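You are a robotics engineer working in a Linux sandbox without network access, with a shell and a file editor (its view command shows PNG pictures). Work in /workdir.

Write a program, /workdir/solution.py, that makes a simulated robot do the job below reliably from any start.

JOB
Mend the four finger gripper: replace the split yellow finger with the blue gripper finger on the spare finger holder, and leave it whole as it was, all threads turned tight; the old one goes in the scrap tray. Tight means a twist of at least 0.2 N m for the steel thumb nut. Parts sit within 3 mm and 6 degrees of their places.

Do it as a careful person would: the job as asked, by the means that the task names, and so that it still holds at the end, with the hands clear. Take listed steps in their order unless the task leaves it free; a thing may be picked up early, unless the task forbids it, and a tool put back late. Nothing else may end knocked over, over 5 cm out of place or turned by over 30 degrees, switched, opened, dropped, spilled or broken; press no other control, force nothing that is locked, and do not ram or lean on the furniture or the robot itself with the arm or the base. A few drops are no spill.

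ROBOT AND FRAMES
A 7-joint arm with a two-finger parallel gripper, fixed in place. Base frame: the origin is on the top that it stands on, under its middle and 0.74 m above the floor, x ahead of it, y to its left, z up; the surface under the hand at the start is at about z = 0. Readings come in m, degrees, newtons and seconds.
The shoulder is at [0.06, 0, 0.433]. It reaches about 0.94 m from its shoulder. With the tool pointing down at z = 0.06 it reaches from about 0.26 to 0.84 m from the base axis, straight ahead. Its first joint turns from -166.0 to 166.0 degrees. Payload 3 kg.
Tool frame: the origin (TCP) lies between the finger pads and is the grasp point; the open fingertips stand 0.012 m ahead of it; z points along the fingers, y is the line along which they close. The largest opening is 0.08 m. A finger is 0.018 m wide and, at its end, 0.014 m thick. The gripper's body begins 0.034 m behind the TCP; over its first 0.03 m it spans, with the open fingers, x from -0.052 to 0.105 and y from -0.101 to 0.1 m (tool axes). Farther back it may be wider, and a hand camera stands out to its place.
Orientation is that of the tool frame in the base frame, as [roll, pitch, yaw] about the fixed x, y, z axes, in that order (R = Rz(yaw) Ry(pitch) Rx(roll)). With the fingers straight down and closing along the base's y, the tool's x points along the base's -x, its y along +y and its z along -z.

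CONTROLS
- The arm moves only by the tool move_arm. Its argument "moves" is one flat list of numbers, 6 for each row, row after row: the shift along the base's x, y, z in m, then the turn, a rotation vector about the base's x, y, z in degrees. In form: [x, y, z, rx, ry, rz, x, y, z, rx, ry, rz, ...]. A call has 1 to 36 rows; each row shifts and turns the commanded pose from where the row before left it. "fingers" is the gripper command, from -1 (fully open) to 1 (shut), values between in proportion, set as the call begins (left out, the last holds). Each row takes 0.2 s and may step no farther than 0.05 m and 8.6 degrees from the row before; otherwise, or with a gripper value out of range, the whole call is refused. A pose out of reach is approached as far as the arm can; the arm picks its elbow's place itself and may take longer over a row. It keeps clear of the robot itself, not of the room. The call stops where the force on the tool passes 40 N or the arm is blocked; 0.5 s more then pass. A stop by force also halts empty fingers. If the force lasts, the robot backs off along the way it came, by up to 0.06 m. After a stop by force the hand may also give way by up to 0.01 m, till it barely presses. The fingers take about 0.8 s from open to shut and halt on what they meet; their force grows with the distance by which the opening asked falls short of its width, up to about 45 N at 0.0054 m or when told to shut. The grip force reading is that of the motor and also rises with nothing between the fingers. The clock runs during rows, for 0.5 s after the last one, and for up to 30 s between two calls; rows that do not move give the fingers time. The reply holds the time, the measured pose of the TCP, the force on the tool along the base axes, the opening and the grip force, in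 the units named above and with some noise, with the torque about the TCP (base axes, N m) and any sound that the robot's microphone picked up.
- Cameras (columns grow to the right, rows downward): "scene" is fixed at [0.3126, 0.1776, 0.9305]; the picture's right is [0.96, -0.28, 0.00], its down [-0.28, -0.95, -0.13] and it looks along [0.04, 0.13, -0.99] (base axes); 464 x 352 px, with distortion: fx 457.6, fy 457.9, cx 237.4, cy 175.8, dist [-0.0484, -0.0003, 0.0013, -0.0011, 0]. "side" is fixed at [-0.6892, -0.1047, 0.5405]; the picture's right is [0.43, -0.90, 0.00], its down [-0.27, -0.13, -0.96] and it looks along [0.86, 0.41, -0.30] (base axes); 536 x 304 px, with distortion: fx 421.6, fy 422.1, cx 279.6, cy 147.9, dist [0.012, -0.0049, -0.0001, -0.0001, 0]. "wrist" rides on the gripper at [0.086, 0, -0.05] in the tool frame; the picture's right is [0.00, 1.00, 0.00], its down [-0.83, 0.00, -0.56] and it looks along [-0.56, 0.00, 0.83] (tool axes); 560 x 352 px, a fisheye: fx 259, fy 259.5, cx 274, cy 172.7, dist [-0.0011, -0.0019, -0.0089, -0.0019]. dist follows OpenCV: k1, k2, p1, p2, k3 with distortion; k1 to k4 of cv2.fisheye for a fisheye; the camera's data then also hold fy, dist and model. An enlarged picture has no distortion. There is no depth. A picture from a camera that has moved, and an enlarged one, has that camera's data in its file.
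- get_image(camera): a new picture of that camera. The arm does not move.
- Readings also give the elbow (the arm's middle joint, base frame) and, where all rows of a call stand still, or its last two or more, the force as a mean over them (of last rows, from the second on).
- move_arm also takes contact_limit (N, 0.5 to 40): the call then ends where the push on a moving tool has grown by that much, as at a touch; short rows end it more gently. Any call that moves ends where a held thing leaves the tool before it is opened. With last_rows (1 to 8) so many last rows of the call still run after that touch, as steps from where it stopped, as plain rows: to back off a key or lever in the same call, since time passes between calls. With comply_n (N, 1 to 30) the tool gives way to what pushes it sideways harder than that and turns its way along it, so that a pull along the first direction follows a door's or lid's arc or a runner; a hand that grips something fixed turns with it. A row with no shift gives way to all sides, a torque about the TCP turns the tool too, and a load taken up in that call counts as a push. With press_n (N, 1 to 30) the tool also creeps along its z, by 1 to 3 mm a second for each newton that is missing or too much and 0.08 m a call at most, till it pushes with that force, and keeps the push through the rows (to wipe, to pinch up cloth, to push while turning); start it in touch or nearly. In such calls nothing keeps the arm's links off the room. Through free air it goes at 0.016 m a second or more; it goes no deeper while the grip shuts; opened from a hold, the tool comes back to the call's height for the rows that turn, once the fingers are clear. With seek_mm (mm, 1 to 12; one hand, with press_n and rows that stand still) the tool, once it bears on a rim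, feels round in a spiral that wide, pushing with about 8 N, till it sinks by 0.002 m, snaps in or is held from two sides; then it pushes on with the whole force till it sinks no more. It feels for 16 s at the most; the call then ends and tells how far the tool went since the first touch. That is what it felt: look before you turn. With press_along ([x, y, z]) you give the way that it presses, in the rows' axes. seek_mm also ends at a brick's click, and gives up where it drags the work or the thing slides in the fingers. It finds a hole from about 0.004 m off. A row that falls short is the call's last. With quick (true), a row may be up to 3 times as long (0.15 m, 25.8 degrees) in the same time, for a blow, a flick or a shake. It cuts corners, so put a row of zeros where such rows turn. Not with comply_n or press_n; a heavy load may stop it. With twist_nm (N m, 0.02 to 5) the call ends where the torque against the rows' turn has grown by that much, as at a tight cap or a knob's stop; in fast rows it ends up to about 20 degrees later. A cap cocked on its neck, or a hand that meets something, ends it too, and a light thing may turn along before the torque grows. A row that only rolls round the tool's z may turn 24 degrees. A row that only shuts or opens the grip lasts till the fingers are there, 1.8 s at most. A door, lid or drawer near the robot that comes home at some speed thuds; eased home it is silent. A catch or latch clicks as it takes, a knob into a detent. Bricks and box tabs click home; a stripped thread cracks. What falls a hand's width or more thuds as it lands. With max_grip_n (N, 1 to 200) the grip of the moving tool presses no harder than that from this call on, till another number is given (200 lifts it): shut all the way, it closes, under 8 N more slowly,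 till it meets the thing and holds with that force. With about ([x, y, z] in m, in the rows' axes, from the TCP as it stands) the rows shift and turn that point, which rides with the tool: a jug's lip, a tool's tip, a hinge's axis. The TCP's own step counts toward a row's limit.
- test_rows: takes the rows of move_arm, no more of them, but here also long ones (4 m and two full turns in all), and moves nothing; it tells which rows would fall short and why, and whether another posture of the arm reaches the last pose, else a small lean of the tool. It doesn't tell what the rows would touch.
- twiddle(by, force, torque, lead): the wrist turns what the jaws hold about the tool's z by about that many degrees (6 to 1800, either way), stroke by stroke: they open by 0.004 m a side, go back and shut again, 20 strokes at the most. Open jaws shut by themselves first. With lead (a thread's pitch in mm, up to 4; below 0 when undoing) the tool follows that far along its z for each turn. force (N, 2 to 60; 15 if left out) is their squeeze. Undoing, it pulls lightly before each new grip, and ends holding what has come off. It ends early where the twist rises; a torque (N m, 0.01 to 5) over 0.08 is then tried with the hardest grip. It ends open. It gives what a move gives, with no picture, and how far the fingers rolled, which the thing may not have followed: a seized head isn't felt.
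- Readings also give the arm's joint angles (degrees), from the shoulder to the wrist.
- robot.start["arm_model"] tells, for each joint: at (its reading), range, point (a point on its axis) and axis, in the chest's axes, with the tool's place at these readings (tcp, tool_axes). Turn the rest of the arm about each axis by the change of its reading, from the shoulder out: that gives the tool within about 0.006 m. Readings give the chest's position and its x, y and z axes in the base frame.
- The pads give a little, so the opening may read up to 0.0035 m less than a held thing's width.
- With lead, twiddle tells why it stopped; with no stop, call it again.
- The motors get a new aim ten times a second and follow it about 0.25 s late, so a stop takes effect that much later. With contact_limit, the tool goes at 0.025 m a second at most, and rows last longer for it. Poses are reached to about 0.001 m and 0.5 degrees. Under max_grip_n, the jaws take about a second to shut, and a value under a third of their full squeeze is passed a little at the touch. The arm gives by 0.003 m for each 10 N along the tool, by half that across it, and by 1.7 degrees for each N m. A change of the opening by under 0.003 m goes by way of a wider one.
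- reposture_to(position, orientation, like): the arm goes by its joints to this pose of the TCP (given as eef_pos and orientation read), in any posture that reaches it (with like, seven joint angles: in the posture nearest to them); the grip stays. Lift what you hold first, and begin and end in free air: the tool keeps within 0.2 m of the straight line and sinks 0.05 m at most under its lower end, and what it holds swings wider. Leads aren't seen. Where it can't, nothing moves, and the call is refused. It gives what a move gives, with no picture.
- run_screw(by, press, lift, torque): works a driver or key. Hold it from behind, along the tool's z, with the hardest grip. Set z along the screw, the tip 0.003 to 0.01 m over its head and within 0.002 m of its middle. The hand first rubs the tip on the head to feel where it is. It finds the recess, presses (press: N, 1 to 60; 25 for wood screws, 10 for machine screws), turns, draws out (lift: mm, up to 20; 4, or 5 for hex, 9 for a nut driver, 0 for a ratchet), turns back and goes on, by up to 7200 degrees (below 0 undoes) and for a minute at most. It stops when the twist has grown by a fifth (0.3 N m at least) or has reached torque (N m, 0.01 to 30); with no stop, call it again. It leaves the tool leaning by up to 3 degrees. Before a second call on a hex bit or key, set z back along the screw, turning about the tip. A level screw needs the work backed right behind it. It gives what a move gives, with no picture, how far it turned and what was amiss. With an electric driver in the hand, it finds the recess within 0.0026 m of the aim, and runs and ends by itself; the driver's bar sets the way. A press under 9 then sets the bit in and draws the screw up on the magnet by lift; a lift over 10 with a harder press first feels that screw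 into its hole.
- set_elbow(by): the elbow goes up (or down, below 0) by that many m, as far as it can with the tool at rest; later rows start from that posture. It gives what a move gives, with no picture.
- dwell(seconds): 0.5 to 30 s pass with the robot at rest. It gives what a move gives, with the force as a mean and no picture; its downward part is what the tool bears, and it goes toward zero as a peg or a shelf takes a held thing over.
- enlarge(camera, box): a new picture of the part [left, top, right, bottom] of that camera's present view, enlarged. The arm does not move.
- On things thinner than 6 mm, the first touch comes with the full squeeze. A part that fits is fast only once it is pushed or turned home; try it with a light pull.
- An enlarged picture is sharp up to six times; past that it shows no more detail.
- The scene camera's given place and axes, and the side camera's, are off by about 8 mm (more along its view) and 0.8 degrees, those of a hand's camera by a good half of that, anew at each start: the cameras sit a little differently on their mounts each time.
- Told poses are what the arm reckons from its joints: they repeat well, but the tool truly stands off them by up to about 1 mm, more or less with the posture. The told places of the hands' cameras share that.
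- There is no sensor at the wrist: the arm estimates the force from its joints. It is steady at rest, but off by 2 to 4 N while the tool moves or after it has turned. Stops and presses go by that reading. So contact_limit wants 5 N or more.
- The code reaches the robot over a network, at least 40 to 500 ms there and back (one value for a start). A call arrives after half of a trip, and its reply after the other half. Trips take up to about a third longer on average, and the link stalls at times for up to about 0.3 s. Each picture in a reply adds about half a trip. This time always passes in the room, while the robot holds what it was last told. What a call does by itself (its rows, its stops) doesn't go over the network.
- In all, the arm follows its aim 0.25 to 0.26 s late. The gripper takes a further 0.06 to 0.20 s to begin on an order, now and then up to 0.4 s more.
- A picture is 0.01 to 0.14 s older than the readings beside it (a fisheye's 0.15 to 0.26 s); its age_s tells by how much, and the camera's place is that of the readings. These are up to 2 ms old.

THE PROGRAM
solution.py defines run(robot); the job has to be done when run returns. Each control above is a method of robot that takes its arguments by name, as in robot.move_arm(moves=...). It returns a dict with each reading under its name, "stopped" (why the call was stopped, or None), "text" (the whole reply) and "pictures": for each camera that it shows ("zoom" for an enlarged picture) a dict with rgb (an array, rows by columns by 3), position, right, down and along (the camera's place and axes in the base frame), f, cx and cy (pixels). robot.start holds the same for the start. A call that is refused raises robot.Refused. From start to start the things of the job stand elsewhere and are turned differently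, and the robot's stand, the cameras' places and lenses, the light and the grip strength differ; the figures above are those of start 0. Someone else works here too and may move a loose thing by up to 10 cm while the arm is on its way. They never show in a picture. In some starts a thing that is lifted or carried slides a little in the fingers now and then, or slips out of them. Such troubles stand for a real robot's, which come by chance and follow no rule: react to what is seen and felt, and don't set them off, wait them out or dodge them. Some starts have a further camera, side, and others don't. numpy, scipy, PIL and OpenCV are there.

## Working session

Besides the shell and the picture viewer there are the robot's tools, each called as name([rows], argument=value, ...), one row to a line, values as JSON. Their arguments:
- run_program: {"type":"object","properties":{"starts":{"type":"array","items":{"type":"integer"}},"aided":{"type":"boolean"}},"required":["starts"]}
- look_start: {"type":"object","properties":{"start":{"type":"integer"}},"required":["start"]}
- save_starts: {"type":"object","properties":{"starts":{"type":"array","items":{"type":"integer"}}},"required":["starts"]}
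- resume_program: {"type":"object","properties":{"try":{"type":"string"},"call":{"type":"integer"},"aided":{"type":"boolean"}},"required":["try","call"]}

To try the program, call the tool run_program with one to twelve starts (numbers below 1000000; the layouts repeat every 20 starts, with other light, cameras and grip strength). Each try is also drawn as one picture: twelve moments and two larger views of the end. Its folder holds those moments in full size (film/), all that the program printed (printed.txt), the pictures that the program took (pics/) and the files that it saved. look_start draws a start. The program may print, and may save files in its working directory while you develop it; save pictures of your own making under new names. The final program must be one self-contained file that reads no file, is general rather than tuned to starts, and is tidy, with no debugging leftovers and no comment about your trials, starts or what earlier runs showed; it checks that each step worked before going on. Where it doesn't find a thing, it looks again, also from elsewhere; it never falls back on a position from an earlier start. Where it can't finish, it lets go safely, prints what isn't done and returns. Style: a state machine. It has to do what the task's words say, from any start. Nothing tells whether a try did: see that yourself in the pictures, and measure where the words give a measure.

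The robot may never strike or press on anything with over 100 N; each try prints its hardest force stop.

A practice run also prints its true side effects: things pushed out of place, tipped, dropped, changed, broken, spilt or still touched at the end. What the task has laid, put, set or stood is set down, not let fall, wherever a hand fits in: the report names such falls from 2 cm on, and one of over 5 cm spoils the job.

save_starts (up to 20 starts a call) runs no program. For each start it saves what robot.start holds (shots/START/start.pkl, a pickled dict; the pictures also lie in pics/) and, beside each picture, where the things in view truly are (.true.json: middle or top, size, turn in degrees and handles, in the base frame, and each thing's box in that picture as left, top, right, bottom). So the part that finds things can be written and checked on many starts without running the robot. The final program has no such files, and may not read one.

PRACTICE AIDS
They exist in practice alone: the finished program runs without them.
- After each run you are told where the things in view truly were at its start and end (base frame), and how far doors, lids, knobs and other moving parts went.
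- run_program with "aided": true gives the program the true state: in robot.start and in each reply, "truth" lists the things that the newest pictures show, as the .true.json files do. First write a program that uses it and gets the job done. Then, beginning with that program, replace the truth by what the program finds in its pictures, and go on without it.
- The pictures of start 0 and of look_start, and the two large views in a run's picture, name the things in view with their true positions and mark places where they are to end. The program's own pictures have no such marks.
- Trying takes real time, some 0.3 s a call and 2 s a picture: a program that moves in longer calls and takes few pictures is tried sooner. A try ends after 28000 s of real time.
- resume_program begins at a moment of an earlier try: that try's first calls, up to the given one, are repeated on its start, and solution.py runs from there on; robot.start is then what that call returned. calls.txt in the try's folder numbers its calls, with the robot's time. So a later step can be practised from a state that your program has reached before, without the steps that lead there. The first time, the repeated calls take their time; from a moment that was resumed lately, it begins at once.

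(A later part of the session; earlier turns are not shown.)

run_program(starts=[113,104,111])

```text
start 113: the program ran to its end; ended at 1667 s after 888 calls; force stops 0; side effects: none; picture: runs/042_start113/film.png
truly, at the start (base frame, m): blue gripper finger middle [0.332, 0.318, 0.115], turned 135.0 degrees; blue gripper finger middle [0.18, 0.209, 0.049], turned 23.0 degrees; blue gripper finger middle [0.368, 0.283, 0.115], turned -45.0 degrees; blue gripper finger middle [0.339, 0.255, 0.115], turned -45.0 degrees; retainer plate middle [0.336, 0.286, 0.076], turned -135.0 degrees; red spacer middle [0.384, 0.334, 0.085], turned -135.0 degrees; red spacer middle [0.288, 0.238, 0.085], turned -135.0 degrees; steel thumb nut middle [0.384, 0.334, 0.097], turned -135.0 degrees; steel thumb nut middle [0.288, 0.238, 0.097], turned -135.0 degrees; split yellow finger middle [0.304, 0.29, 0.115], turned 135.0 degrees; mend scrap top [0.555, 0.477, 0.004], turned -135.0 degrees; spare finger holder middle [0.095, 0.187, 0.007], turned -135.0 degrees
truly, at the end (base frame, m): blue gripper finger middle [0.332, 0.318, 0.115], turned 135.0 degrees; blue gripper finger middle [0.304, 0.29, 0.115], turned 135.0 degrees; blue gripper finger middle [0.368, 0.283, 0.115], turned -45.0 degrees; blue gripper finger middle [0.34, 0.254, 0.115], turned -45.0 degrees; retainer plate middle [0.336, 0.286, 0.076], turned -135.0 degrees; red spacer middle [0.385, 0.334, 0.085], turned -134.0 degrees; red spacer middle [0.288, 0.238, 0.085], turned -152.0 degrees; steel thumb nut middle [0.384, 0.334, 0.097], turned -104.0 degrees; steel thumb nut middle [0.288, 0.238, 0.097], turned -159.0 degrees; split yellow finger middle [0.556, 0.477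, 0.053], turned 135.0 degrees; mend scrap top [0.555, 0.477, 0.004], turned -135.0 degrees; scrap tray middle [0.555, 0.477, 0.015], turned -135.0 degrees; stock carton middle [0.76, 0.286, 0.035], turned -138.0 degrees; stock carton middle [0.804, 0.33, 0.025], turned -133.0 degrees; stock carton middle [0.848, 0.374, 0.03], turned -135.0 degrees; gripper leaflet middle [0.447, 0.152, 0.133], turned -138.0 degrees
humb nut [658, 661] [329.8 458.4   7.5] 1.31 [331.5 457.8   7.9] yaw -1.3 tilt 0.4
[661 t1146 cpu60] reach near thumb nut 
   fit confirm [667] q 0.88 [ 1. -0.  0.] [-0.   0.  -0.1]
   fit confirm [670] q 0.85 [-0.3 -0.3  0. ] [0.  0.  0.1]
[672 t1170 cpu62] lift near thumb nut 
[675 t1174 cpu62] carry near thumb nut 
   reposture [ 83.  -2. -29. 138.  52.  38. 107.] True
   reposture [ 95. -32. -32. 168. 102. -21.  95.] False
   reposture [ 85. -27. -19. 166. 109. -20.  91.] False
   reposture [104. -31. -34. 167.  99. -24.  95.] False
   reposture [105. -31. -35. 167.  99. -24.  95.] False
   reposture [ 75. -27. -15. 166. 108.  -7.  86.] False
   reposture [-85.  19. 147. 157. 114. -23.  95.] True
   reposture [-78.  -7. 143. 160. 106.  -1.  94.] True
[686 t1194 cpu64] insert near thumb nut -> [287.7 238.1  97.3] yaw -46.1 tilt 0.0
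   fit locate_in_hand [688] q 0.84 [ 0.8  0.3 -0.5] [-0.3  0.6 -0.1]
   fit seat_offset [688] q 0.96 [-0.3 -1.   0.1] [0.  0.  0.1]
   touch 694 at [287.3 237.5 115.2] for 110.1 insert
[694 t1204 cpu64] tighten near thumb nut 
S0.45 -0.45 -0.45 -0.45 S0.45 S0.45 S0.45 [767 t1402 cpu65] release near thumb nut 
   fit confirm [772] q 0.91 [ 0.3 -0.5  1.1] [ 0. -0. -0.]
[772 t1407 cpu66] reach far thumb nut 
   fit confirm [778] q 0.91 [0.5 0.  0. ] [-0.  0. -0.]
   fit confirm [781] q 0.87 [0.4 0.8 0. ] [-0.   0.  -0.1]
[783 t1427 cpu67] lift far thumb nut 
[786 t1431 cpu67] carry far thumb nut 
[787 t1435 cpu68] insert far thumb nut -> [384.  334.1  97.3] yaw 21.7 tilt 0.0
   fit locate_in_hand [789] q 0.85 [ 1.7  0.5 -0.8] [0.2 0.3 0. ]
   fit seat_offset [789] q 0.81 [1.  0.9 0.2] [ 0.   0.  -0.1]
   touch 796 at [385.7 335.8 114.2] for 109.6 insert
[796 t1445 cpu68] tighten far thumb nut 
S0.45 S0.45 S0.45 S0.45 S0.45 -0.45 S0.45 S0.45 [863 t1642 cpu69] release far thumb nut 
   fit confirm [868] q 0.89 [0.  0.6 2. ] [-0.  0.  0.]
[868 t1648 cpu69] inspect  
   fit confirm [871, 874] q 0.82 [-0.2  0.3 -0. ] [-0.3  0.1  0.7]
   fit confirm [871, 874] q 0.86 [ 0.1 -0.1  0. ] [-0.3  0.2  0.1]
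   fit confirm [871, 874] q 0.90 [0.2 0.2 0. ] [ 0.1 -0.3 -0.7]
   fit confirm [871, 874] q 0.88 [ 0.2  0.1 -0.1] [ 0.1  0.3 -0.2]
   fit confirm [871, 874] q 0.85 [ 0.7 -0.2 -0.6] [ 0.7  0.3 -0.1]
   fit confirm [877] q 0.80 [-0.  -0.1  0. ] [-0.  -0.  -0.2]
   fit confirm [878] q 0.77 [-0.9 -0.4  0. ] [ 0.   0.  -0.6]
[878 t1665 cpu70] finish  
Done: the spare finger is in, both nuts are tight and the split finger is in the scrap tray.

start 104: the program ran to its end; ended at 1990 s after 1006 calls; force stops 1, the hardest at 40 N; side effects: none; picture: runs/042_start104/film.png
truly, at the start (base frame, m): blue gripper finger middle [0.332, 0.247, 0.115], turned 135.0 degrees; blue gripper finger middle [0.335, 0.348, 0.049], turned 76.0 degrees; blue gripper finger middle [0.368, 0.212, 0.115], turned -45.0 degrees; blue gripper finger middle [0.339, 0.184, 0.115], turned -45.0 degrees; retainer plate middle [0.336, 0.216, 0.076], turned -135.0 degrees; red spacer middle [0.288, 0.168, 0.085], turned -135.0 degrees; steel thumb nut middle [0.384, 0.264, 0.097], turned -135.0 degrees; steel thumb nut middle [0.288, 0.168, 0.097], turned -135.0 degrees; split yellow finger middle [0.304, 0.219, 0.115], turned 135.0 degrees; mend scrap top [0.555, 0.407, 0.004], turned -135.0 degrees; gripper leaflet middle [0.483, 0.043, 0.133], turned -132.0 degrees; scrap tray middle [0.555, 0.407, 0.015], turned -135.0 degrees; stock carton middle [0.76, 0.216, 0.035], turned -138.0 degrees; stock carton middle [0.804, 0.26, 0.025], turned -133.0 degrees
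truly, at the end (base frame, m): blue gripper finger middle [0.332, 0.247, 0.115], turned 135.0 degrees; blue gripper finger middle [0.304, 0.219, 0.115], turned 134.0 degrees; blue gripper finger middle [0.368, 0.212, 0.115], turned -45.0 degrees; blue gripper finger middle [0.34, 0.184, 0.115], turned -45.0 degrees; retainer plate middle [0.337, 0.216, 0.076], turned -135.0 degrees; red spacer middle [0.385, 0.263, 0.085], turned -130.0 degrees; red spacer middle [0.288, 0.167, 0.085], turned -114.0 degrees; steel thumb nut middle [0.384, 0.264, 0.097], turned 174.0 degrees; steel thumb nut middle [0.288, 0.168, 0.097], turned -160.0 degrees; split yellow finger middle [0.556, 0.407, 0.053], turned 136.0 degrees; mend scrap top [0.555, 0.407, 0.004], turned -135.0 degrees; scrap tray middle [0.555, 0.407, 0.015], turned -135.0 degrees; stock carton middle [0.76, 0.216, 0.035], turned -138.0 degrees; stock carton middle [0.804, 0.26, 0.025], turned -133.0 degrees; stock carton middle [0.848, 0.303, 0.03], turned -135.0 degrees; stock carton middle [0.892, 0.347, 0.035], turned -137.0 degrees
 -18.  63.] False
   reposture [122. -27. -57. 151. 120. -23.  70.] False
   reposture [141.  30. -81. 157. 120. -26.  74.] True
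   reposture [136.   4. -80. 166. 117.   1.  75.] True
[728 t1432 cpu64] insert near thumb nut -> [287.7 168.1  97.2] yaw 14.0 tilt 0.0
   fit locate_in_hand [730] q 0.92 [0.5 0.8 2.4] [-0.2 -1.3 -0.1]
   fit seat_offset [730] q 0.82 [ 0.2 -1.7 -0. ] [0.  0.  0.2]
   touch 736 at [286.7 164.7 123.9] for 119.5 slide
   touch 740 at [286.5 166.4 118.2] for 116.0 slide
   touch 741 at [286.5 166.4 118.2] for 112.2 insert
[741 t1450 cpu65] tighten near thumb nut 
tighten: stopped in row 1: the force on the tool passed its limit at 40 N (the readings are from after the stop); the commanded pose is now the measured one
[794 t1605 cpu66] recover near thumb nut 
[796 t1612 cpu66] reach near thumb nut 
   fit confirm [801] q 0.93 [ 0.2 -0.7  0.8] [ 0.1 -0.   0. ]
[803 t1624 cpu67] tighten near thumb nut 
S0.45 S0.45 S0.45 [825 t1683 cpu67] release near thumb nut 
   fit confirm [830] q 0.94 [ 0.3 -0.7  0.9] [ 0.1 -0.   0. ]
[830 t1689 cpu67] reach far thumb nut 
   reposture [141.  34. -86. 157. 108. -11.  67.] True
   reposture [ 47.  14.  -6. 114.  -2.  77. -20.] True
   reposture [ 36.  24.   3. 125. -11.  44. -19.] True
   fit confirm [839] q 0.81 [0.1 0.3 0. ] [-0.  -0.  -0.3]
   fit confirm [842] q 0.87 [0.6 0.5 0. ] [-0.  -0.  -0.3]
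[844 t1715 cpu70] lift far thumb nut 
[847 t1719 cpu70] carry far thumb nut 
[848 t1724 cpu70] insert far thumb nut -> [384.3 263.8  97.2] yaw 21.7 tilt 0.0
   fit locate_in_hand [850] q 0.84 [ 1.1  0.7 -1.2] [-0.   0.3  0.1]
   fit seat_offset [850] q 0.75 [1.  1.1 0.4] [0. 0. 0.]
   touch 858 at [385.3 265.2 114.4] for 109.2 insert
[858 t1738 cpu71] tighten far thumb nut 
S0.45 -0.45 -0.45 S0.45 S0.45 S0.45 [929 t1960 cpu71] release far thumb nut 
   fit confirm [934] q 0.94 [-0.2  0.8  1. ] [-0.  0.  0.]
[934 t1967 cpu72] inspect  
   fit confirm [937, 940] q 0.93 [-0.   0.1  0. ] [-0.3  0.4 -0. ]
   fit confirm [937, 940] q 0.86 [ 0.1 -0.2 -0. ] [-0.3  0.2  0.1]
   fit confirm [937, 940] q 0.98 [ 0.1 -0.2  0. ] [-0.1 -0.1 -0.4]
   fit confirm [937, 940] q 0.88 [ 0.1  0.1 -0. ] [ 0.1  0.4 -0.3]
   fit confirm [937, 940] q 0.88 [ 0.9 -0.9 -0.8] [ 0.7  0.5 -0. ]
   fit confirm [943] q 0.98 [ 0.6 -0.4  0. ] [-0.  -0.  -0.2]
   fit confirm [944] q 0.85 [-1.  -0.4  0. ] [-0.  -0.  -0.1]
[944 t1987 cpu72] finish  
Done: the spare finger is in, both nuts are tight and the split finger is in the scrap tray.

start 111: the program ran to its end; ended at 2151 s after 1129 calls; force stops 2, the hardest at 40 N; side effects: none; picture: runs/042_start111/film.png
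truly, at the start (base frame, m): blue gripper finger middle [0.332, 0.247, 0.115], turned 135.0 degrees; blue gripper finger middle [0.2, 0.291, 0.049], turned -169.0 degrees; blue gripper finger middle [0.368, 0.212, 0.115], turned -45.0 degrees; blue gripper finger middle [0.339, 0.184, 0.115], turned -45.0 degrees; retainer plate middle [0.336, 0.216, 0.076], turned -135.0 degrees; red spacer middle [0.384, 0.264, 0.085], turned -135.0 degrees; red spacer middle [0.288, 0.168, 0.085], turned -135.0 degrees; steel thumb nut middle [0.384, 0.264, 0.097], turned -135.0 degrees; steel thumb nut middle [0.288, 0.168, 0.097], turned -135.0 degrees; split yellow finger middle [0.304, 0.219, 0.115], turned 135.0 degrees; mend scrap top [0.555, 0.407, 0.004], turned -135.0 degrees; gripper leaflet middle [0.491, 0.031, 0.133], turned -136.0 degrees; stock carton middle [0.336, -0.209, 0.03], turned -134.0 degrees; stock carton middle [0.292, -0.252, 0.035], turned -136.0 degrees; stock carton middle [0.248, -0.296, 0.025], turned -138.0 degrees
truly, at the end (base frame, m): blue gripper finger middle [0.332, 0.248, 0.115], turned 135.0 degrees; blue gripper finger middle [0.304, 0.219, 0.115], turned 136.0 degrees; blue gripper finger middle [0.368, 0.212, 0.115], turned -45.0 degrees; blue gripper finger middle [0.339, 0.184, 0.115], turned -45.0 degrees; retainer plate middle [0.336, 0.215, 0.076], turned -136.0 degrees; red spacer middle [0.384, 0.263, 0.085], turned -139.0 degrees; red spacer middle [0.288, 0.167, 0.085], turned -136.0 degrees; steel thumb nut middle [0.384, 0.264, 0.097], turned 118.0 degrees; steel thumb nut middle [0.288, 0.168, 0.097], turned 51.0 degrees; split yellow finger middle [0.555, 0.406, 0.053], turned 136.0 degrees; mend scrap top [0.555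, 0.407, 0.004], turned -135.0 degrees; scrap tray middle [0.555, 0.407, 0.015], turned -135.0 degrees; stock carton middle [0.76, 0.216, 0.035], turned -138.0 degrees; stock carton middle [0.804, 0.26, 0.025], turned -133.0 degrees; gripper leaflet middle [0.491, 0.031, 0.133], turned -136.0 degrees; stock carton middle [0.848, 0.303, 0.03], turned -135.0 degrees
.2  0.1] [ 0.   0.  -0.4]
   touch 790 at [286.2 166.  114.4] for 109.7 insert
[790 t1536 cpu68] tighten near thumb nut 
tighten: stopped in row 1: the force on the tool passed its limit at 40 N (the readings are from after the stop); the commanded pose is now the measured one
[843 t1699 cpu68] recover near thumb nut 
[845 t1709 cpu68] reach near thumb nut 
   reposture [-75.  46. 121. 154. 129. -15.   4.] True
   reposture [ -32.  -35.   51.  156. -129.   -9.  -83.] True
   reposture [ -37.   -3.   54.  163. -123.  -10.  -84.] True
   fit confirm [854] q 0.95 [ 0.1 -0.6  0.5] [ 0. -0. -0.]
[856 t1733 cpu70] tighten near thumb nut 
S0.45 -0.45 S0.45 S0.45 [880 t1808 cpu70] release near thumb nut 
   fit confirm [885] q 0.94 [-0.1 -0.3  0.3] [0.1 0.  0. ]
[885 t1814 cpu71] reach far thumb nut 
   fit confirm [891] q 0.73 [0.5 0.1 0. ] [ 0.  -0.  -0.1]
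   fit confirm [894] q 0.00 [-0.7  0.4  0. ] [ 0. -0. -0.]
[894 t1832 cpu72] search  
   recognise far thumb nut [900, 903] [399.7 315.6   7.5] 1.59 [399.6 312.8   8.3] yaw -0.6 tilt 0.4
[903 t1852 cpu73] reach far thumb nut 
   fit confirm [908] q 0.68 [-1.1 -0.5  0. ] [-0.  -0.   0.2]
   fit confirm [911] q 0.62 [-0.   0.6  0. ] [-0. -0. -0.]
[913 t1874 cpu75] lift far thumb nut 
[916 t1879 cpu75] carry far thumb nut 
[917 t1884 cpu75] insert far thumb nut -> [383.7 263.7  97.4] yaw -67.7 tilt 0.0
   fit locate_in_hand [919] q 0.94 [-0.1  0.2  0.2] [0.1 0.6 0. ]
   fit seat_offset [919] q 0.87 [2.1 0.3 0. ] [ 0.   0.  -0.3]
   touch 925 at [386.4 263.9 121. ] for 117.2 slide
   touch 928 at [386.6 263.8 121.1] for 118.0 slide
   touch 932 at [384.3 264.2 115.5] for 113.1 slide
   touch 933 at [384.3 264.2 115.5] for 109.5 insert
[933 t1909 cpu76] tighten far thumb nut 
-0.45 -0.45 S0.45 S0.45 S0.45 [1004 t2124 cpu76] release far thumb nut 
   fit confirm [1009] q 0.91 [-0.3  0.6  0.6] [-0.1 -0.   0. ]
[1009 t2130 cpu77] inspect  
   fit confirm [1012, 1015] q 0.77 [ 0.8  0.1 -0.1] [-0.   0.9  0.8]
   fit confirm [1012, 1015] q 0.73 [-0.1  0.2 -0.1] [-0.2  0.1 -0.4]
   fit confirm [1012, 1015] q 0.96 [-0.1  0.1  0.1] [ 0.1 -0.2 -0. ]
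   fit confirm [1012, 1015] q 0.86 [-0.  0. -0.] [ 0.2  0.  -0.5]
   fit confirm [1012, 1015] q 0.93 [ 1.  -1.  -0.9] [-0.   0.1 -0.4]
   fit confirm [1018] q 0.97 [ 0.5 -0.4  0. ] [ 0.   0.  -0.1]
   fit confirm [1019] q 0.83 [ 0.1 -0.4  0. ] [-0.   0.   0.5]
[1019 t2148 cpu77] finish  
Done: the spare finger is in, both nuts are tight and the split finger is in the scrap tray.
```

```bash
cd /workdir; ls runs | tail -4; for s in 113 104 111; do echo == $s; grep -v -E "^   (fit (confirm|locate|seat|calib)|reposture.*True|touch.*(set_down|insert))" runs/042_start$s/printed.txt | grep -v -E "\] (lift|carry|release|set_down) " | cut -c1-130; done
```

```text
041_start8
042_start104
042_start111
042_start113
== 113
[0 t0 cpu0] survey  
[27 t46 cpu3] search  
   recognise scrap tray [30, 33] [556.4 470.5  15. ] 1.85 [555.8 476.   -0.1] yaw 44.7 tilt 1.5
[33 t59 cpu4] search  
   recognise spare blue finger [36, 39] [188.  213.1  49. ] 1.75 [179.1 209.6   0.3] yaw 22.4 tilt 0.8
[39 t77 cpu11] reach far thumb nut 
[46 t91 cpu12] loosen far thumb nut 
[131 t288 cpu14] reach near thumb nut 
[142 t309 cpu19] loosen near thumb nut 
   reposture [ 98.  19. -57. 126.  86.  52. 104.] False
   reposture [ 99.  21. -59. 126.  88.  55. 103.] False
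   reposture [100.  22. -60. 125.  89.  56. 103.] False
   reposture [111.  17. -57. 129.  73.  26. 104.] False
[240 t534 cpu22] reach near spacer 
[263 t574 cpu26] reach far spacer 
[286 t612 cpu28] reach retainer plate 
[343 t675 cpu31] reach split yellow finger 
[366 t711 cpu32] reach spare blue finger 
[396 t757 cpu38] reach spare blue finger 
[414 t791 cpu42] insert spare blue finger -> [304.1 289.7  65.8] yaw 134.9 tilt 0.0
   touch 423 at [303.4 287.5 145.1] for 141.3 slide
[429 t808 cpu43] reach retainer plate 
[444 t837 cpu45] insert retainer plate -> [335.7 286.5  75.8] yaw 44.9 tilt 0.0
insert: the retainer plate does not go in
[447 t840 cpu45] recover retainer plate 
[460 t860 cpu45] reach retainer plate 
[474 t882 cpu47] insert retainer plate -> [335.7 286.5  75.8] yaw 44.9 tilt 0.0
   touch 542 at [381.4 332.4  86.1] for 83.9 slide
[550 t956 cpu49] reach far spacer 
[564 t978 cpu51] insert far spacer -> [384.  334.1  84.8] yaw 44.8 tilt 0.0
[581 t999 cpu51] reach near spacer 
[599 t1030 cpu54] insert near spacer -> [287.7 238.1  84.8] yaw 29.9 tilt 0.0
[616 t1051 cpu54] reach near thumb nut 
lift: the near thumb nut is not between the jaws
[628 t1070 cpu56] recover near thumb nut 
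[631 t1082 cpu56] search  
   recognise near thumb nut [637, 640] [541.  347.1   7.5] 0.87 [541. 351.  13.] yaw 40.1 tilt 89.8
   recognise near thumb nut [643, 646] [516.  521.7  13. ] 0.00 False
   recognise near thumb nut [649, 652] [524.9 531.5  13. ] 0.00 False
   recognise near thumb nut [658, 661] [329.8 458.4   7.5] 1.31 [331.5 457.8   7.9] yaw -1.3 tilt 0.4
[661 t1146 cpu60] reach near thumb nut 
   reposture [ 95. -32. -32. 168. 102. -21.  95.] False
   reposture [ 85. -27. -19. 166. 109. -20.  91.] False
   reposture [104. -31. -34. 167.  99. -24.  95.] False
   reposture [105. -31. -35. 167.  99. -24.  95.] False
   reposture [ 75. -27. -15. 166. 108.  -7.  86.] False
[686 t1194 cpu64] insert near thumb nut -> [287.7 238.1  97.3] yaw -46.1 tilt 0.0
[694 t1204 cpu64] tighten near thumb nut 
[772 t1407 cpu66] reach far thumb nut 
[787 t1435 cpu68] insert far thumb nut -> [384.  334.1  97.3] yaw 21.7 tilt 0.0
[796 t1445 cpu68] tighten far thumb nut 
[868 t1648 cpu69] inspect  
[878 t1665 cpu70] finish  
Done: the spare finger is in, both nuts are tight and the split finger is in the scrap tray.
== 104
[0 t0 cpu0] survey  
[27 t53 cpu3] search  
   recognise scrap tray [30, 34] [555.  405.4  15. ] 1.87 [556.2 407.7   0. ] yaw 44.7 tilt 0.7
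[34 t77 cpu5] search  
   recognise spare blue finger [37, 40] [336.8 347.2  49. ] 1.77 [335.4 348.2   0.1] yaw 74.2 tilt 0.4
[40 t91 cpu6] reach far thumb nut 
[47 t106 cpu7] loosen far thumb nut 
[132 t332 cpu9] reach near thumb nut 
[143 t354 cpu12] loosen near thumb nut 
   reposture [ 94. -39. -56. 156. 108. -22.  55.] False
[238 t601 cpu15] reach near spacer 
[261 t649 cpu20] reach far spacer 
[285 t696 cpu23] reach retainer plate 
[341 t776 cpu26] reach split yellow finger 
[365 t822 cpu28] reach spare blue finger 
   reposture [   1.  -23.   34.  152. -152.  -23.  -53.] False
   reposture [   1.  -32.   39.  158. -151.  -13.  -41.] False
   reposture [ 95. -37. -35. 166. 122. -25.  70.] False
   reposture [102. -25. -46. 151. 140. -26.  60.] False
   reposture [   3.  -23.   33.  152. -155.  -23.  -49.] False
   reposture [ 80. -34. -21. 164. 131. -23.  61.] False
   reposture [102. -25. -46. 151. 141. -26.  59.] False
   reposture [ 77. -34. -18. 164. 130. -23.  61.] False
[396 t880 cpu32] insert spare blue finger -> [304.2 219.6  65.7] yaw 134.7 tilt 0.0
   touch 406 at [304.8 218.5 145.6] for 141.5 slide
[412 t902 cpu32] reach retainer plate 
[427 t937 cpu34] insert retainer plate -> [335.7 216.4  75.7] yaw 44.7 tilt 0.0
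   touch 494 at [382.2 262.4  85.8] for 83.3 slide
[502 t1029 cpu36] reach far spacer 
[516 t1054 cpu37] insert far spacer -> [384.3 263.8  84.7] yaw 44.6 tilt 0.0
[533 t1079 cpu38] reach near spacer 
[547 t1111 cpu39] insert near spacer -> [287.7 168.1  84.7] yaw 67.1 tilt 0.0
   touch 557 at [287.9 166.8 103.2] for 99.3 slide
[566 t1138 cpu40] reach near thumb nut 
   reposture [ 85. -32. -50. 157. 127.  -6.  68.] False
   reposture [ 69. -27. -30. 159. 129. -11.  69.] False
   reposture [ -16.  -30.   45.  156. -129.  -11.  -78.] False
   reposture [  -7.  -32.   45.  158. -149.   -5.  -76.] False
   reposture [ 93. -32. -52. 155. 133.  -7.  71.] False
   reposture [ 98. -44. -56. 158. 110. -16.  69.] False
   reposture [ -33.  -27.   53.  147. -150.  -26.  -83.] False
   reposture [ -37.  -27.   57.  147. -148.  -25.  -86.] False
   reposture [ -56.   36.   75.  149. -132.  -25.  -89.] False
   reposture [115. -28. -63. 147. 125. -19.  72.] False
   reposture [ -61.   37.   79.  149. -130.  -24.  -93.] False
   reposture [-83.  32. 141. 162. 117. -21.  67.] False
   reposture [-89.  33. 140. 160. 138.  -8.  67.] False
   reposture [112. -39. -66. 150. 113. -10.  75.] False
   reposture [-79.  32. 125. 154. 121. -19.  67.] False
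   reposture [-74.  11. 127. 148. 112. -25.  70.] False
   reposture [ 86. -33. -38. 160. 132. -17.  65.] False
   reposture [ -77.   23.   84.  159. -109.  -26.  -98.] False
   reposture [151.  18. -85. 155. 105. -24.  77.] False
   reposture [ 58.  -4. -39. 139.  57.  52.  37.] False
   reposture [ 59.  -3. -41. 139.  58.  53.  37.] False
   reposture [ 75.  -4. -56. 143.  66.  45.  34.] False
   reposture [ 76.  -3. -57. 143.  67.  46.  33.] False
   reposture [ 70.   3. -52. 138.  66.  58.  32.] False
[625 t1248 cpu50] reach near thumb nut 
   reposture [ 92. -32. -51. 155. 136.  -7.  67.] False
   reposture [106. -42. -67. 152. 136. -10.  69.] False
   reposture [115. -28. -64. 147. 128. -19.  69.] False
   reposture [120. -27. -55. 150. 121. -23.  69.] False
   reposture [ 87. -33. -39. 160. 135. -17.  62.] False
   reposture [-30. -11. 104. 145. 113. -25.  72.] False
   reposture [ 137.    6. -109.  139. -135.  -25.  -88.] False
   reposture [-36. -29.  96. 157. 105. -20.  78.] False
   reposture [-36. -29.  96. 158. 105. -19.  78.] False
[662 t1313 cpu55] reach near thumb nut 
   reposture [ 85. -32. -50. 158. 126.  -6.  69.] False
   reposture [ 99. -44. -57. 159. 109. -16.  69.] False
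   reposture [ -20.  -36.   47.  160. -145.   -8.  -77.] False
   reposture [ -17.  -30.   45.  157. -128.  -11.  -79.] False
   reposture [116. -28. -64. 147. 125. -19.  72.] False
   reposture [ -32.  -30.   33.  161. -126.  -26.  -82.] False
   reposture [114. -39. -67. 150. 113. -11.  76.] False
   reposture [ -37.  -27.   57.  147. -148.  -25.  -86.] False
   reposture [ 86. -33. -37. 160. 131. -18.  66.] False
   reposture [ -39.  -11.   69.  143. -119.  -24.  -88.] False
   reposture [ 85. -33. -37. 160. 131. -18.  66.] False
   reposture [  -3.  -32.   41.  157. -152.   -6.  -73.] False
   reposture [-74.  12. 126. 148. 112. -25.  71.] False
[703 t1385 cpu60] reach near thumb nut 
   reposture [ 99. -30. -45. 157. 115. -25.  67.] False
   reposture [102. -30. -48. 157. 115. -25.  67.] False
   reposture [100. -44. -58. 158. 111. -16.  67.] False
   reposture [115. -28. -64. 147. 127. -19.  70.] False
   reposture [ 89. -40. -47. 163. 117. -18.  63.] False
   reposture [122. -27. -57. 151. 120. -23.  70.] False
[728 t1432 cpu64] insert near thumb nut -> [287.7 168.1  97.2] yaw 14.0 tilt 0.0
   touch 736 at [286.7 164.7 123.9] for 119.5 slide
   touch 740 at [286.5 166.4 118.2] for 116.0 slide
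[741 t1450 cpu65] tighten near thumb nut 
tighten: stopped in row 1: the force on the tool passed its limit at 40 N (the readings are from after the stop); the commanded po
[794 t1605 cpu66] recover near thumb nut 
[796 t1612 cpu66] reach near thumb nut 
[803 t1624 cpu67] tighten near thumb nut 
[830 t1689 cpu67] reach far thumb nut 
[848 t1724 cpu70] insert far thumb nut -> [384.3 263.8  97.2] yaw 21.7 tilt 0.0
[858 t1738 cpu71] tighten far thumb nut 
[934 t1967 cpu72] inspect  
[944 t1987 cpu72] finish  
Done: the spare finger is in, both nuts are tight and the split finger is in the scrap tray.
== 111
[0 t0 cpu0] survey  
[27 t56 cpu3] search  
   recognise scrap tray [30, 33] [542.6 398.9  15. ] 1.91 [554.7 406.9  -0.2] yaw 45.2 tilt 0.8
[33 t71 cpu4] search  
   recognise spare blue finger [36, 39] [202.1 286.9  49. ] 1.73 [200.1 290.    0.1] yaw -170.1 tilt 0.3
[39 t88 cpu6] reach far thumb nut 
[46 t106 cpu7] loosen far thumb nut 
[131 t329 cpu9] reach near thumb nut 
[142 t350 cpu11] loosen near thumb nut 
loosen: stopped in row 1: the force on the tool passed its limit at 40 N (the readings are from after the stop); the commanded pos
[162 t410 cpu12] recover near thumb nut 
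[164 t419 cpu12] reach near thumb nut 
[175 t441 cpu14] loosen near thumb nut 
   reposture [ 56.  -1. -36. 135.  41.  60.  38.] False
   reposture [ 55.  -2. -34. 135.  40.  60.  38.] False
   reposture [ 60.  -3. -42. 138.  57.  54.  33.] False
   reposture [ 52.  -2. -32. 135.  38.  59.  39.] False
   reposture [ 74.  -5. -55. 143.  64.  46.  31.] False
   reposture [ 76.  -3. -57. 143.  66.  47.  30.] False
   reposture [ 51.  -2. -30. 135.  37.  59.  40.] False
   reposture [ 69.   2. -51. 137.  63.  59.  29.] False
   reposture [ 73.   5. -55. 137.  67.  62.  27.] False
   reposture [ 47.  -3. -27. 135.  36.  58.  41.] False
   reposture [ 42. -10. -14. 147.  27.  36.  43.] False
   reposture [ 94.  18. -81. 135.  77.  67.  22.] False
   reposture [ 94.  20. -82. 135.  78.  68.  21.] False
   reposture [ 33. -10.  -6. 147.  22.  34.  46.] False
   reposture [ 69.   6. -55. 131.  52.  72.  57.] False
   reposture [ 67.  -2. -47. 141.  69.  49.  54.] False
   reposture [ 60.  -5. -40. 142.  64.  46.  57.] False
   reposture [ 71.  -0. -51. 141.  72.  51.  53.] False
   reposture [ 57.  -6. -36. 142.  63.  44.  58.] False
   reposture [ 79.  12. -66. 130.  59.  78.  53.] False
   reposture [ 56.  -3. -34. 138.  49.  52.  60.] False
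   reposture [ 55.  -3. -33. 139.  49.  52.  60.] False
   reposture [ 52.  -4. -30. 139.  47.  51.  61.] False
   reposture [ 87.  18. -79. 135.  82.  81.  49.] False
   reposture [ 50.  -4. -29. 139.  46.  50.  62.] False
   reposture [ 45.  -5. -23. 139.  43.  49.  64.] False
   reposture [ 44.  -5. -22. 139.  43.  49.  64.] False
   reposture [ 38. -12.  -8. 151.  33.  26.  67.] False
   reposture [-91.  -2. 106. 138.  67.  55.  50.] False
   reposture [-84. -12.  98. 138.  74.  65.  47.] False
   reposture [-92.  -1. 107. 138.  66.  54.  50.] False
   reposture [-102.   -1.  124.  140.   80.   39.   50.] False
   reposture [ 36.  -8.  -8. 143.  23.  36.  47.] False
   reposture [ 42.  -7. -14. 143.  27.  37.  44.] False
   reposture [ 44.  -7. -16. 143.  28.  38.  44.] False
   reposture [ 36.  -2.  -5. 140.  29.  33.  49.] False
   reposture [ 48.  -6. -20. 142.  30.  39.  42.] False
   reposture [ 54.   1. -33. 131.  39.  61.  39.] False
   reposture [ 55.   1. -35. 131.  40.  62.  39.] False
   reposture [ 64.   4. -44. 130.  46.  65.  35.] False
   reposture [ 29.  -2.   2. 140.  25.  32.  52.] False
   reposture [ 62.   1. -43. 134.  59.  57.  33.] False
   reposture [ -5.   5.  36. 126.  10.  56.  68.] False
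   reposture [ 68.   4. -50. 133.  64.  60.  31.] False
   reposture [ 72.   8. -55. 133.  68.  64.  28.] False
   reposture [  2.   0.  31. 133.   5.  52.  65.] False
   reposture [ 22.   6.   7. 125.  13.  56.  57.] False
   reposture [ -1.  -2.  32. 133.  -2.  45.  64.] False
   reposture [ 75.  10. -58. 133.  70.  66.  27.] False
   reposture [ 19.   7.   9. 125.  12.  56.  58.] False
   reposture [ 89.  27. -75. 128.  80.  77.  25.] False
   reposture [ -9.   6.  39. 126.   6.  56.  70.] False
   reposture [ 66.  -0. -48. 140.  70.  51.  52.] False
   reposture [ 59.  -4. -42. 140.  65.  48.  54.] False
   reposture [ 58.  -4. -40. 140.  64.  47.  55.] False
   reposture [ 69.   2. -52. 140.  72.  53.  51.] False
   reposture [ 55.  -5. -37. 141.  62.  46.  56.] False
   reposture [ 83.  20. -73. 128.  65.  86.  49.] False
   reposture [ 84.  21. -74. 128.  66.  87.  48.] False
   reposture [ 86.  23. -76. 128.  68.  89.  48.] False
   reposture [ 93.   7. -76. 137.  71.  52.  46.] False
   reposture [ 48.  -3. -29. 138.  46.  52.  60.] False
   reposture [ 95.  11. -78. 136.  74.  56.  45.] False
   reposture [ 46.  -4. -26. 138.  44.  51.  61.] False
   reposture [ 44.  -4. -25. 138.  43.  51.  62.] False
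   reposture [ 96.  14. -80. 136.  76.  58.  45.] False
   reposture [ 37. -11. -10. 149.  33.  28.  65.] False
   reposture [ 36. -11.  -9. 149.  33.  27.  65.] False
   reposture [ 49.  -1. -29. 134.  45.  53.  62.] False
   reposture [ 53.  -0. -33. 134.  48.  54.  60.] False
   reposture [ 55.   0. -36. 133.  49.  55.  59.] False
   reposture [ 62.   3. -43. 133.  54.  58.  57.] False
   reposture [ 40.  -8. -13. 146.  34.  29.  65.] False
   reposture [ 58.  -1. -40. 137.  65.  49.  56.] False
   reposture [ 65.   2. -48. 136.  70.  53.  53.] False
   reposture [ 68.   4. -51. 136.  72.  55.  52.] False
   reposture [ 69.   5. -52. 136.  73.  56.  52.] False
   reposture [ 45.  -2. -14. 142.  43.  27.  66.] False
   reposture [ 71.   7. -55. 136.  75.  57.  51.] False
   reposture [ 89.  28. -77. 131.  89.  74.  47.] False
   reposture [ 39.  -2.  -8. 143.  39.  25.  68.] False
   reposture [ 34.  -2.  -3. 143.  36.  24.  71.] False
   reposture [-86. -35.  92. 135.  88.  89.  44.] False
   reposture [-87. -33.  93. 135.  87.  88.  45.] False
   reposture [ 55.  -1. -33. 135.  49.  53.  62.] False
   reposture [ 53.  -1. -31. 135.  47.  53.  62.] False
   reposture [ 61.   1. -39. 134.  52.  55.  59.] False
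   reposture [ 61.  -2. -40. 138.  65.  48.  57.] False
   reposture [ 64.  -1. -44. 138.  68.  50.  56.] False
   reposture [ 69.   2. -49. 137.  72.  53.  54.] False
   reposture [ 73.   5. -54. 137.  75.  56.  52.] False
   reposture [ 87.   5. -62. 136.  66.  46.  50.] False
   reposture [ 83.  16. -74. 132.  79.  78.  52.] False
   reposture [ 86.  21. -78. 131.  82.  83.  50.] False
   reposture [ 95.  19. -81. 136.  84.  62.  48.] False
   reposture [ 96.  21. -82. 136.  86.  64.  48.] False
   reposture [ 41.  -9. -11. 147.  34.  28.  67.] False
   reposture [ 49.  -2. -15. 144.  44.  26.  67.] False
   reposture [-80. -45.  87. 137.  95.  97.  45.] False
   reposture [   2.   -1.   36.  139.  -57.   43. -123.] False
[351 t816 cpu37] reach near spacer 
[378 t874 cpu43] reach far spacer 
[401 t918 cpu47] reach retainer plate 
[457 t999 cpu49] reach split yellow finger 
[480 t1041 cpu50] reach spare blue finger 
[494 t1070 cpu53] insert spare blue finger -> [303.9 219.   65.9] yaw 135.1 tilt 0.0
   touch 504 at [303.3 219.5 144.9] for 141.3 slide
[510 t1093 cpu53] reach retainer plate 
[524 t1123 cpu54] insert retainer plate -> [335.5 216.   75.9] yaw 45.1 tilt 0.0
[599 t1216 cpu57] reach far spacer 
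[613 t1242 cpu59] insert far spacer -> [383.7 263.7  84.9] yaw 45.0 tilt 0.0
   touch 624 at [383.7 264.3 103.2] for 100.4 slide
   touch 627 at [384.  264.1 103.2] for 100.2 slide
   touch 630 at [384.5 263.9 103.2] for 100.3 slide
   touch 633 at [384.5 263.8 103.2] for 100.2 slide
   touch 636 at [384.1 264.  103.4] for 100.2 slide
   touch 639 at [384.  263.9 103.1] for 100.4 slide
   touch 642 at [384.3 264.3 103.4] for 100.1 slide
   touch 645 at [384.  265.3 103.3] for 100.5 slide
   touch 648 at [383.7 264.8 103.2] for 100.4 slide
   touch 651 at [383.4 264.5 103.6] for 100.3 slide
   touch 654 at [383.8 264.1 103.3] for 100.6 slide
   touch 657 at [383.9 264.  103.3] for 100.4 slide
   touch 660 at [384.3 263.9 103. ] for 100.3 slide
   touch 663 at [385.1 264.1 103.4] for 100.1 slide
   touch 666 at [385.1 264.2 103.2] for 100.5 slide
   touch 668 at [385.2 264.8 103.4] for 100.2 slide
   touch 670 at [384.5 265.5 103.2] for 100.4 slide
   touch 672 at [384.2 265.3 103.3] for 100.2 slide
   touch 675 at [383.5 264.9 103.3] for 100.4 slide
   touch 679 at [383.8 264.6 103.3] for 100.4 slide
   touch 682 at [384.1 264.  103.5] for 100.3 slide
   touch 684 at [384.  263.9 105.7] for 100.5 slide
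   touch 686 at [384.8 263.6 104.2] for 102.8 slide
   touch 689 at [384.9 263.7 103.4] for 101.2 slide
   touch 692 at [385.1 263.9 103.4] for 100.4 slide
   touch 695 at [385.1 264.  103.2] for 100.5 slide
insert: the far spacer does not go in
[695 t1367 cpu59] recover far spacer 
[697 t1376 cpu60] insert far spacer -> [383.7 263.7  84.9] yaw 45.0 tilt 0.0
[715 t1403 cpu60] reach near spacer 
[729 t1434 cpu62] insert near spacer -> [287.8 167.3  84.9] yaw 45.0 tilt 0.0
   touch 741 at [286.9 165.9 103.3] for 100.0 slide
[752 t1466 cpu63] reach near thumb nut 
   reposture [ -17.  -30.   45.  156. -130.  -11.  -78.] False
   reposture [113. -28. -62. 147. 126. -19.  70.] False
   reposture [119. -28. -54. 151. 120. -24.  70.] False
   reposture [ -32.  -29.   32.  161. -128.  -26.  -81.] False
   reposture [119. -28. -55. 151. 120. -24.  70.] False
   reposture [ -38.  -26.   58.  147. -149.  -25.  -86.] False
   reposture [142.  29. -82. 157. 119. -26.  74.] False
   reposture [157.  18. -91. 155. 105. -24.  77.] False
   reposture [  -5.  -32.   44.  157. -153.   -6.  -72.] False
[780 t1522 cpu67] insert near thumb nut -> [287.8 167.3  97.4] yaw -82.2 tilt 0.0
[790 t1536 cpu68] tighten near thumb nut 
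tighten: stopped in row 1: the force on the tool passed its limit at 40 N (the readings are from after the stop); the commanded po
[843 t1699 cpu68] recover near thumb nut 
[845 t1709 cpu68] reach near thumb nut 
[856 t1733 cpu70] tighten near thumb nut 
[885 t1814 cpu71] reach far thumb nut 
[894 t1832 cpu72] search  
   recognise far thumb nut [900, 903] [399.7 315.6   7.5] 1.59 [399.6 312.8   8.3] yaw -0.6 tilt 0.4
[903 t1852 cpu73] reach far thumb nut 
[917 t1884 cpu75] insert far thumb nut -> [383.7 263.7  97.4] yaw -67.7 tilt 0.0
   touch 925 at [386.4 263.9 121. ] for 117.2 slide
   touch 928 at [386.6 263.8 121.1] for 118.0 slide
   touch 932 at [384.3 264.2 115.5] for 113.1 slide
[933 t1909 cpu76] tighten far thumb nut 
[1009 t2130 cpu77] inspect  
[1019 t2148 cpu77] finish  
Done: the spare finger is in, both nuts are tight and the split finger is in the scrap tray.
```

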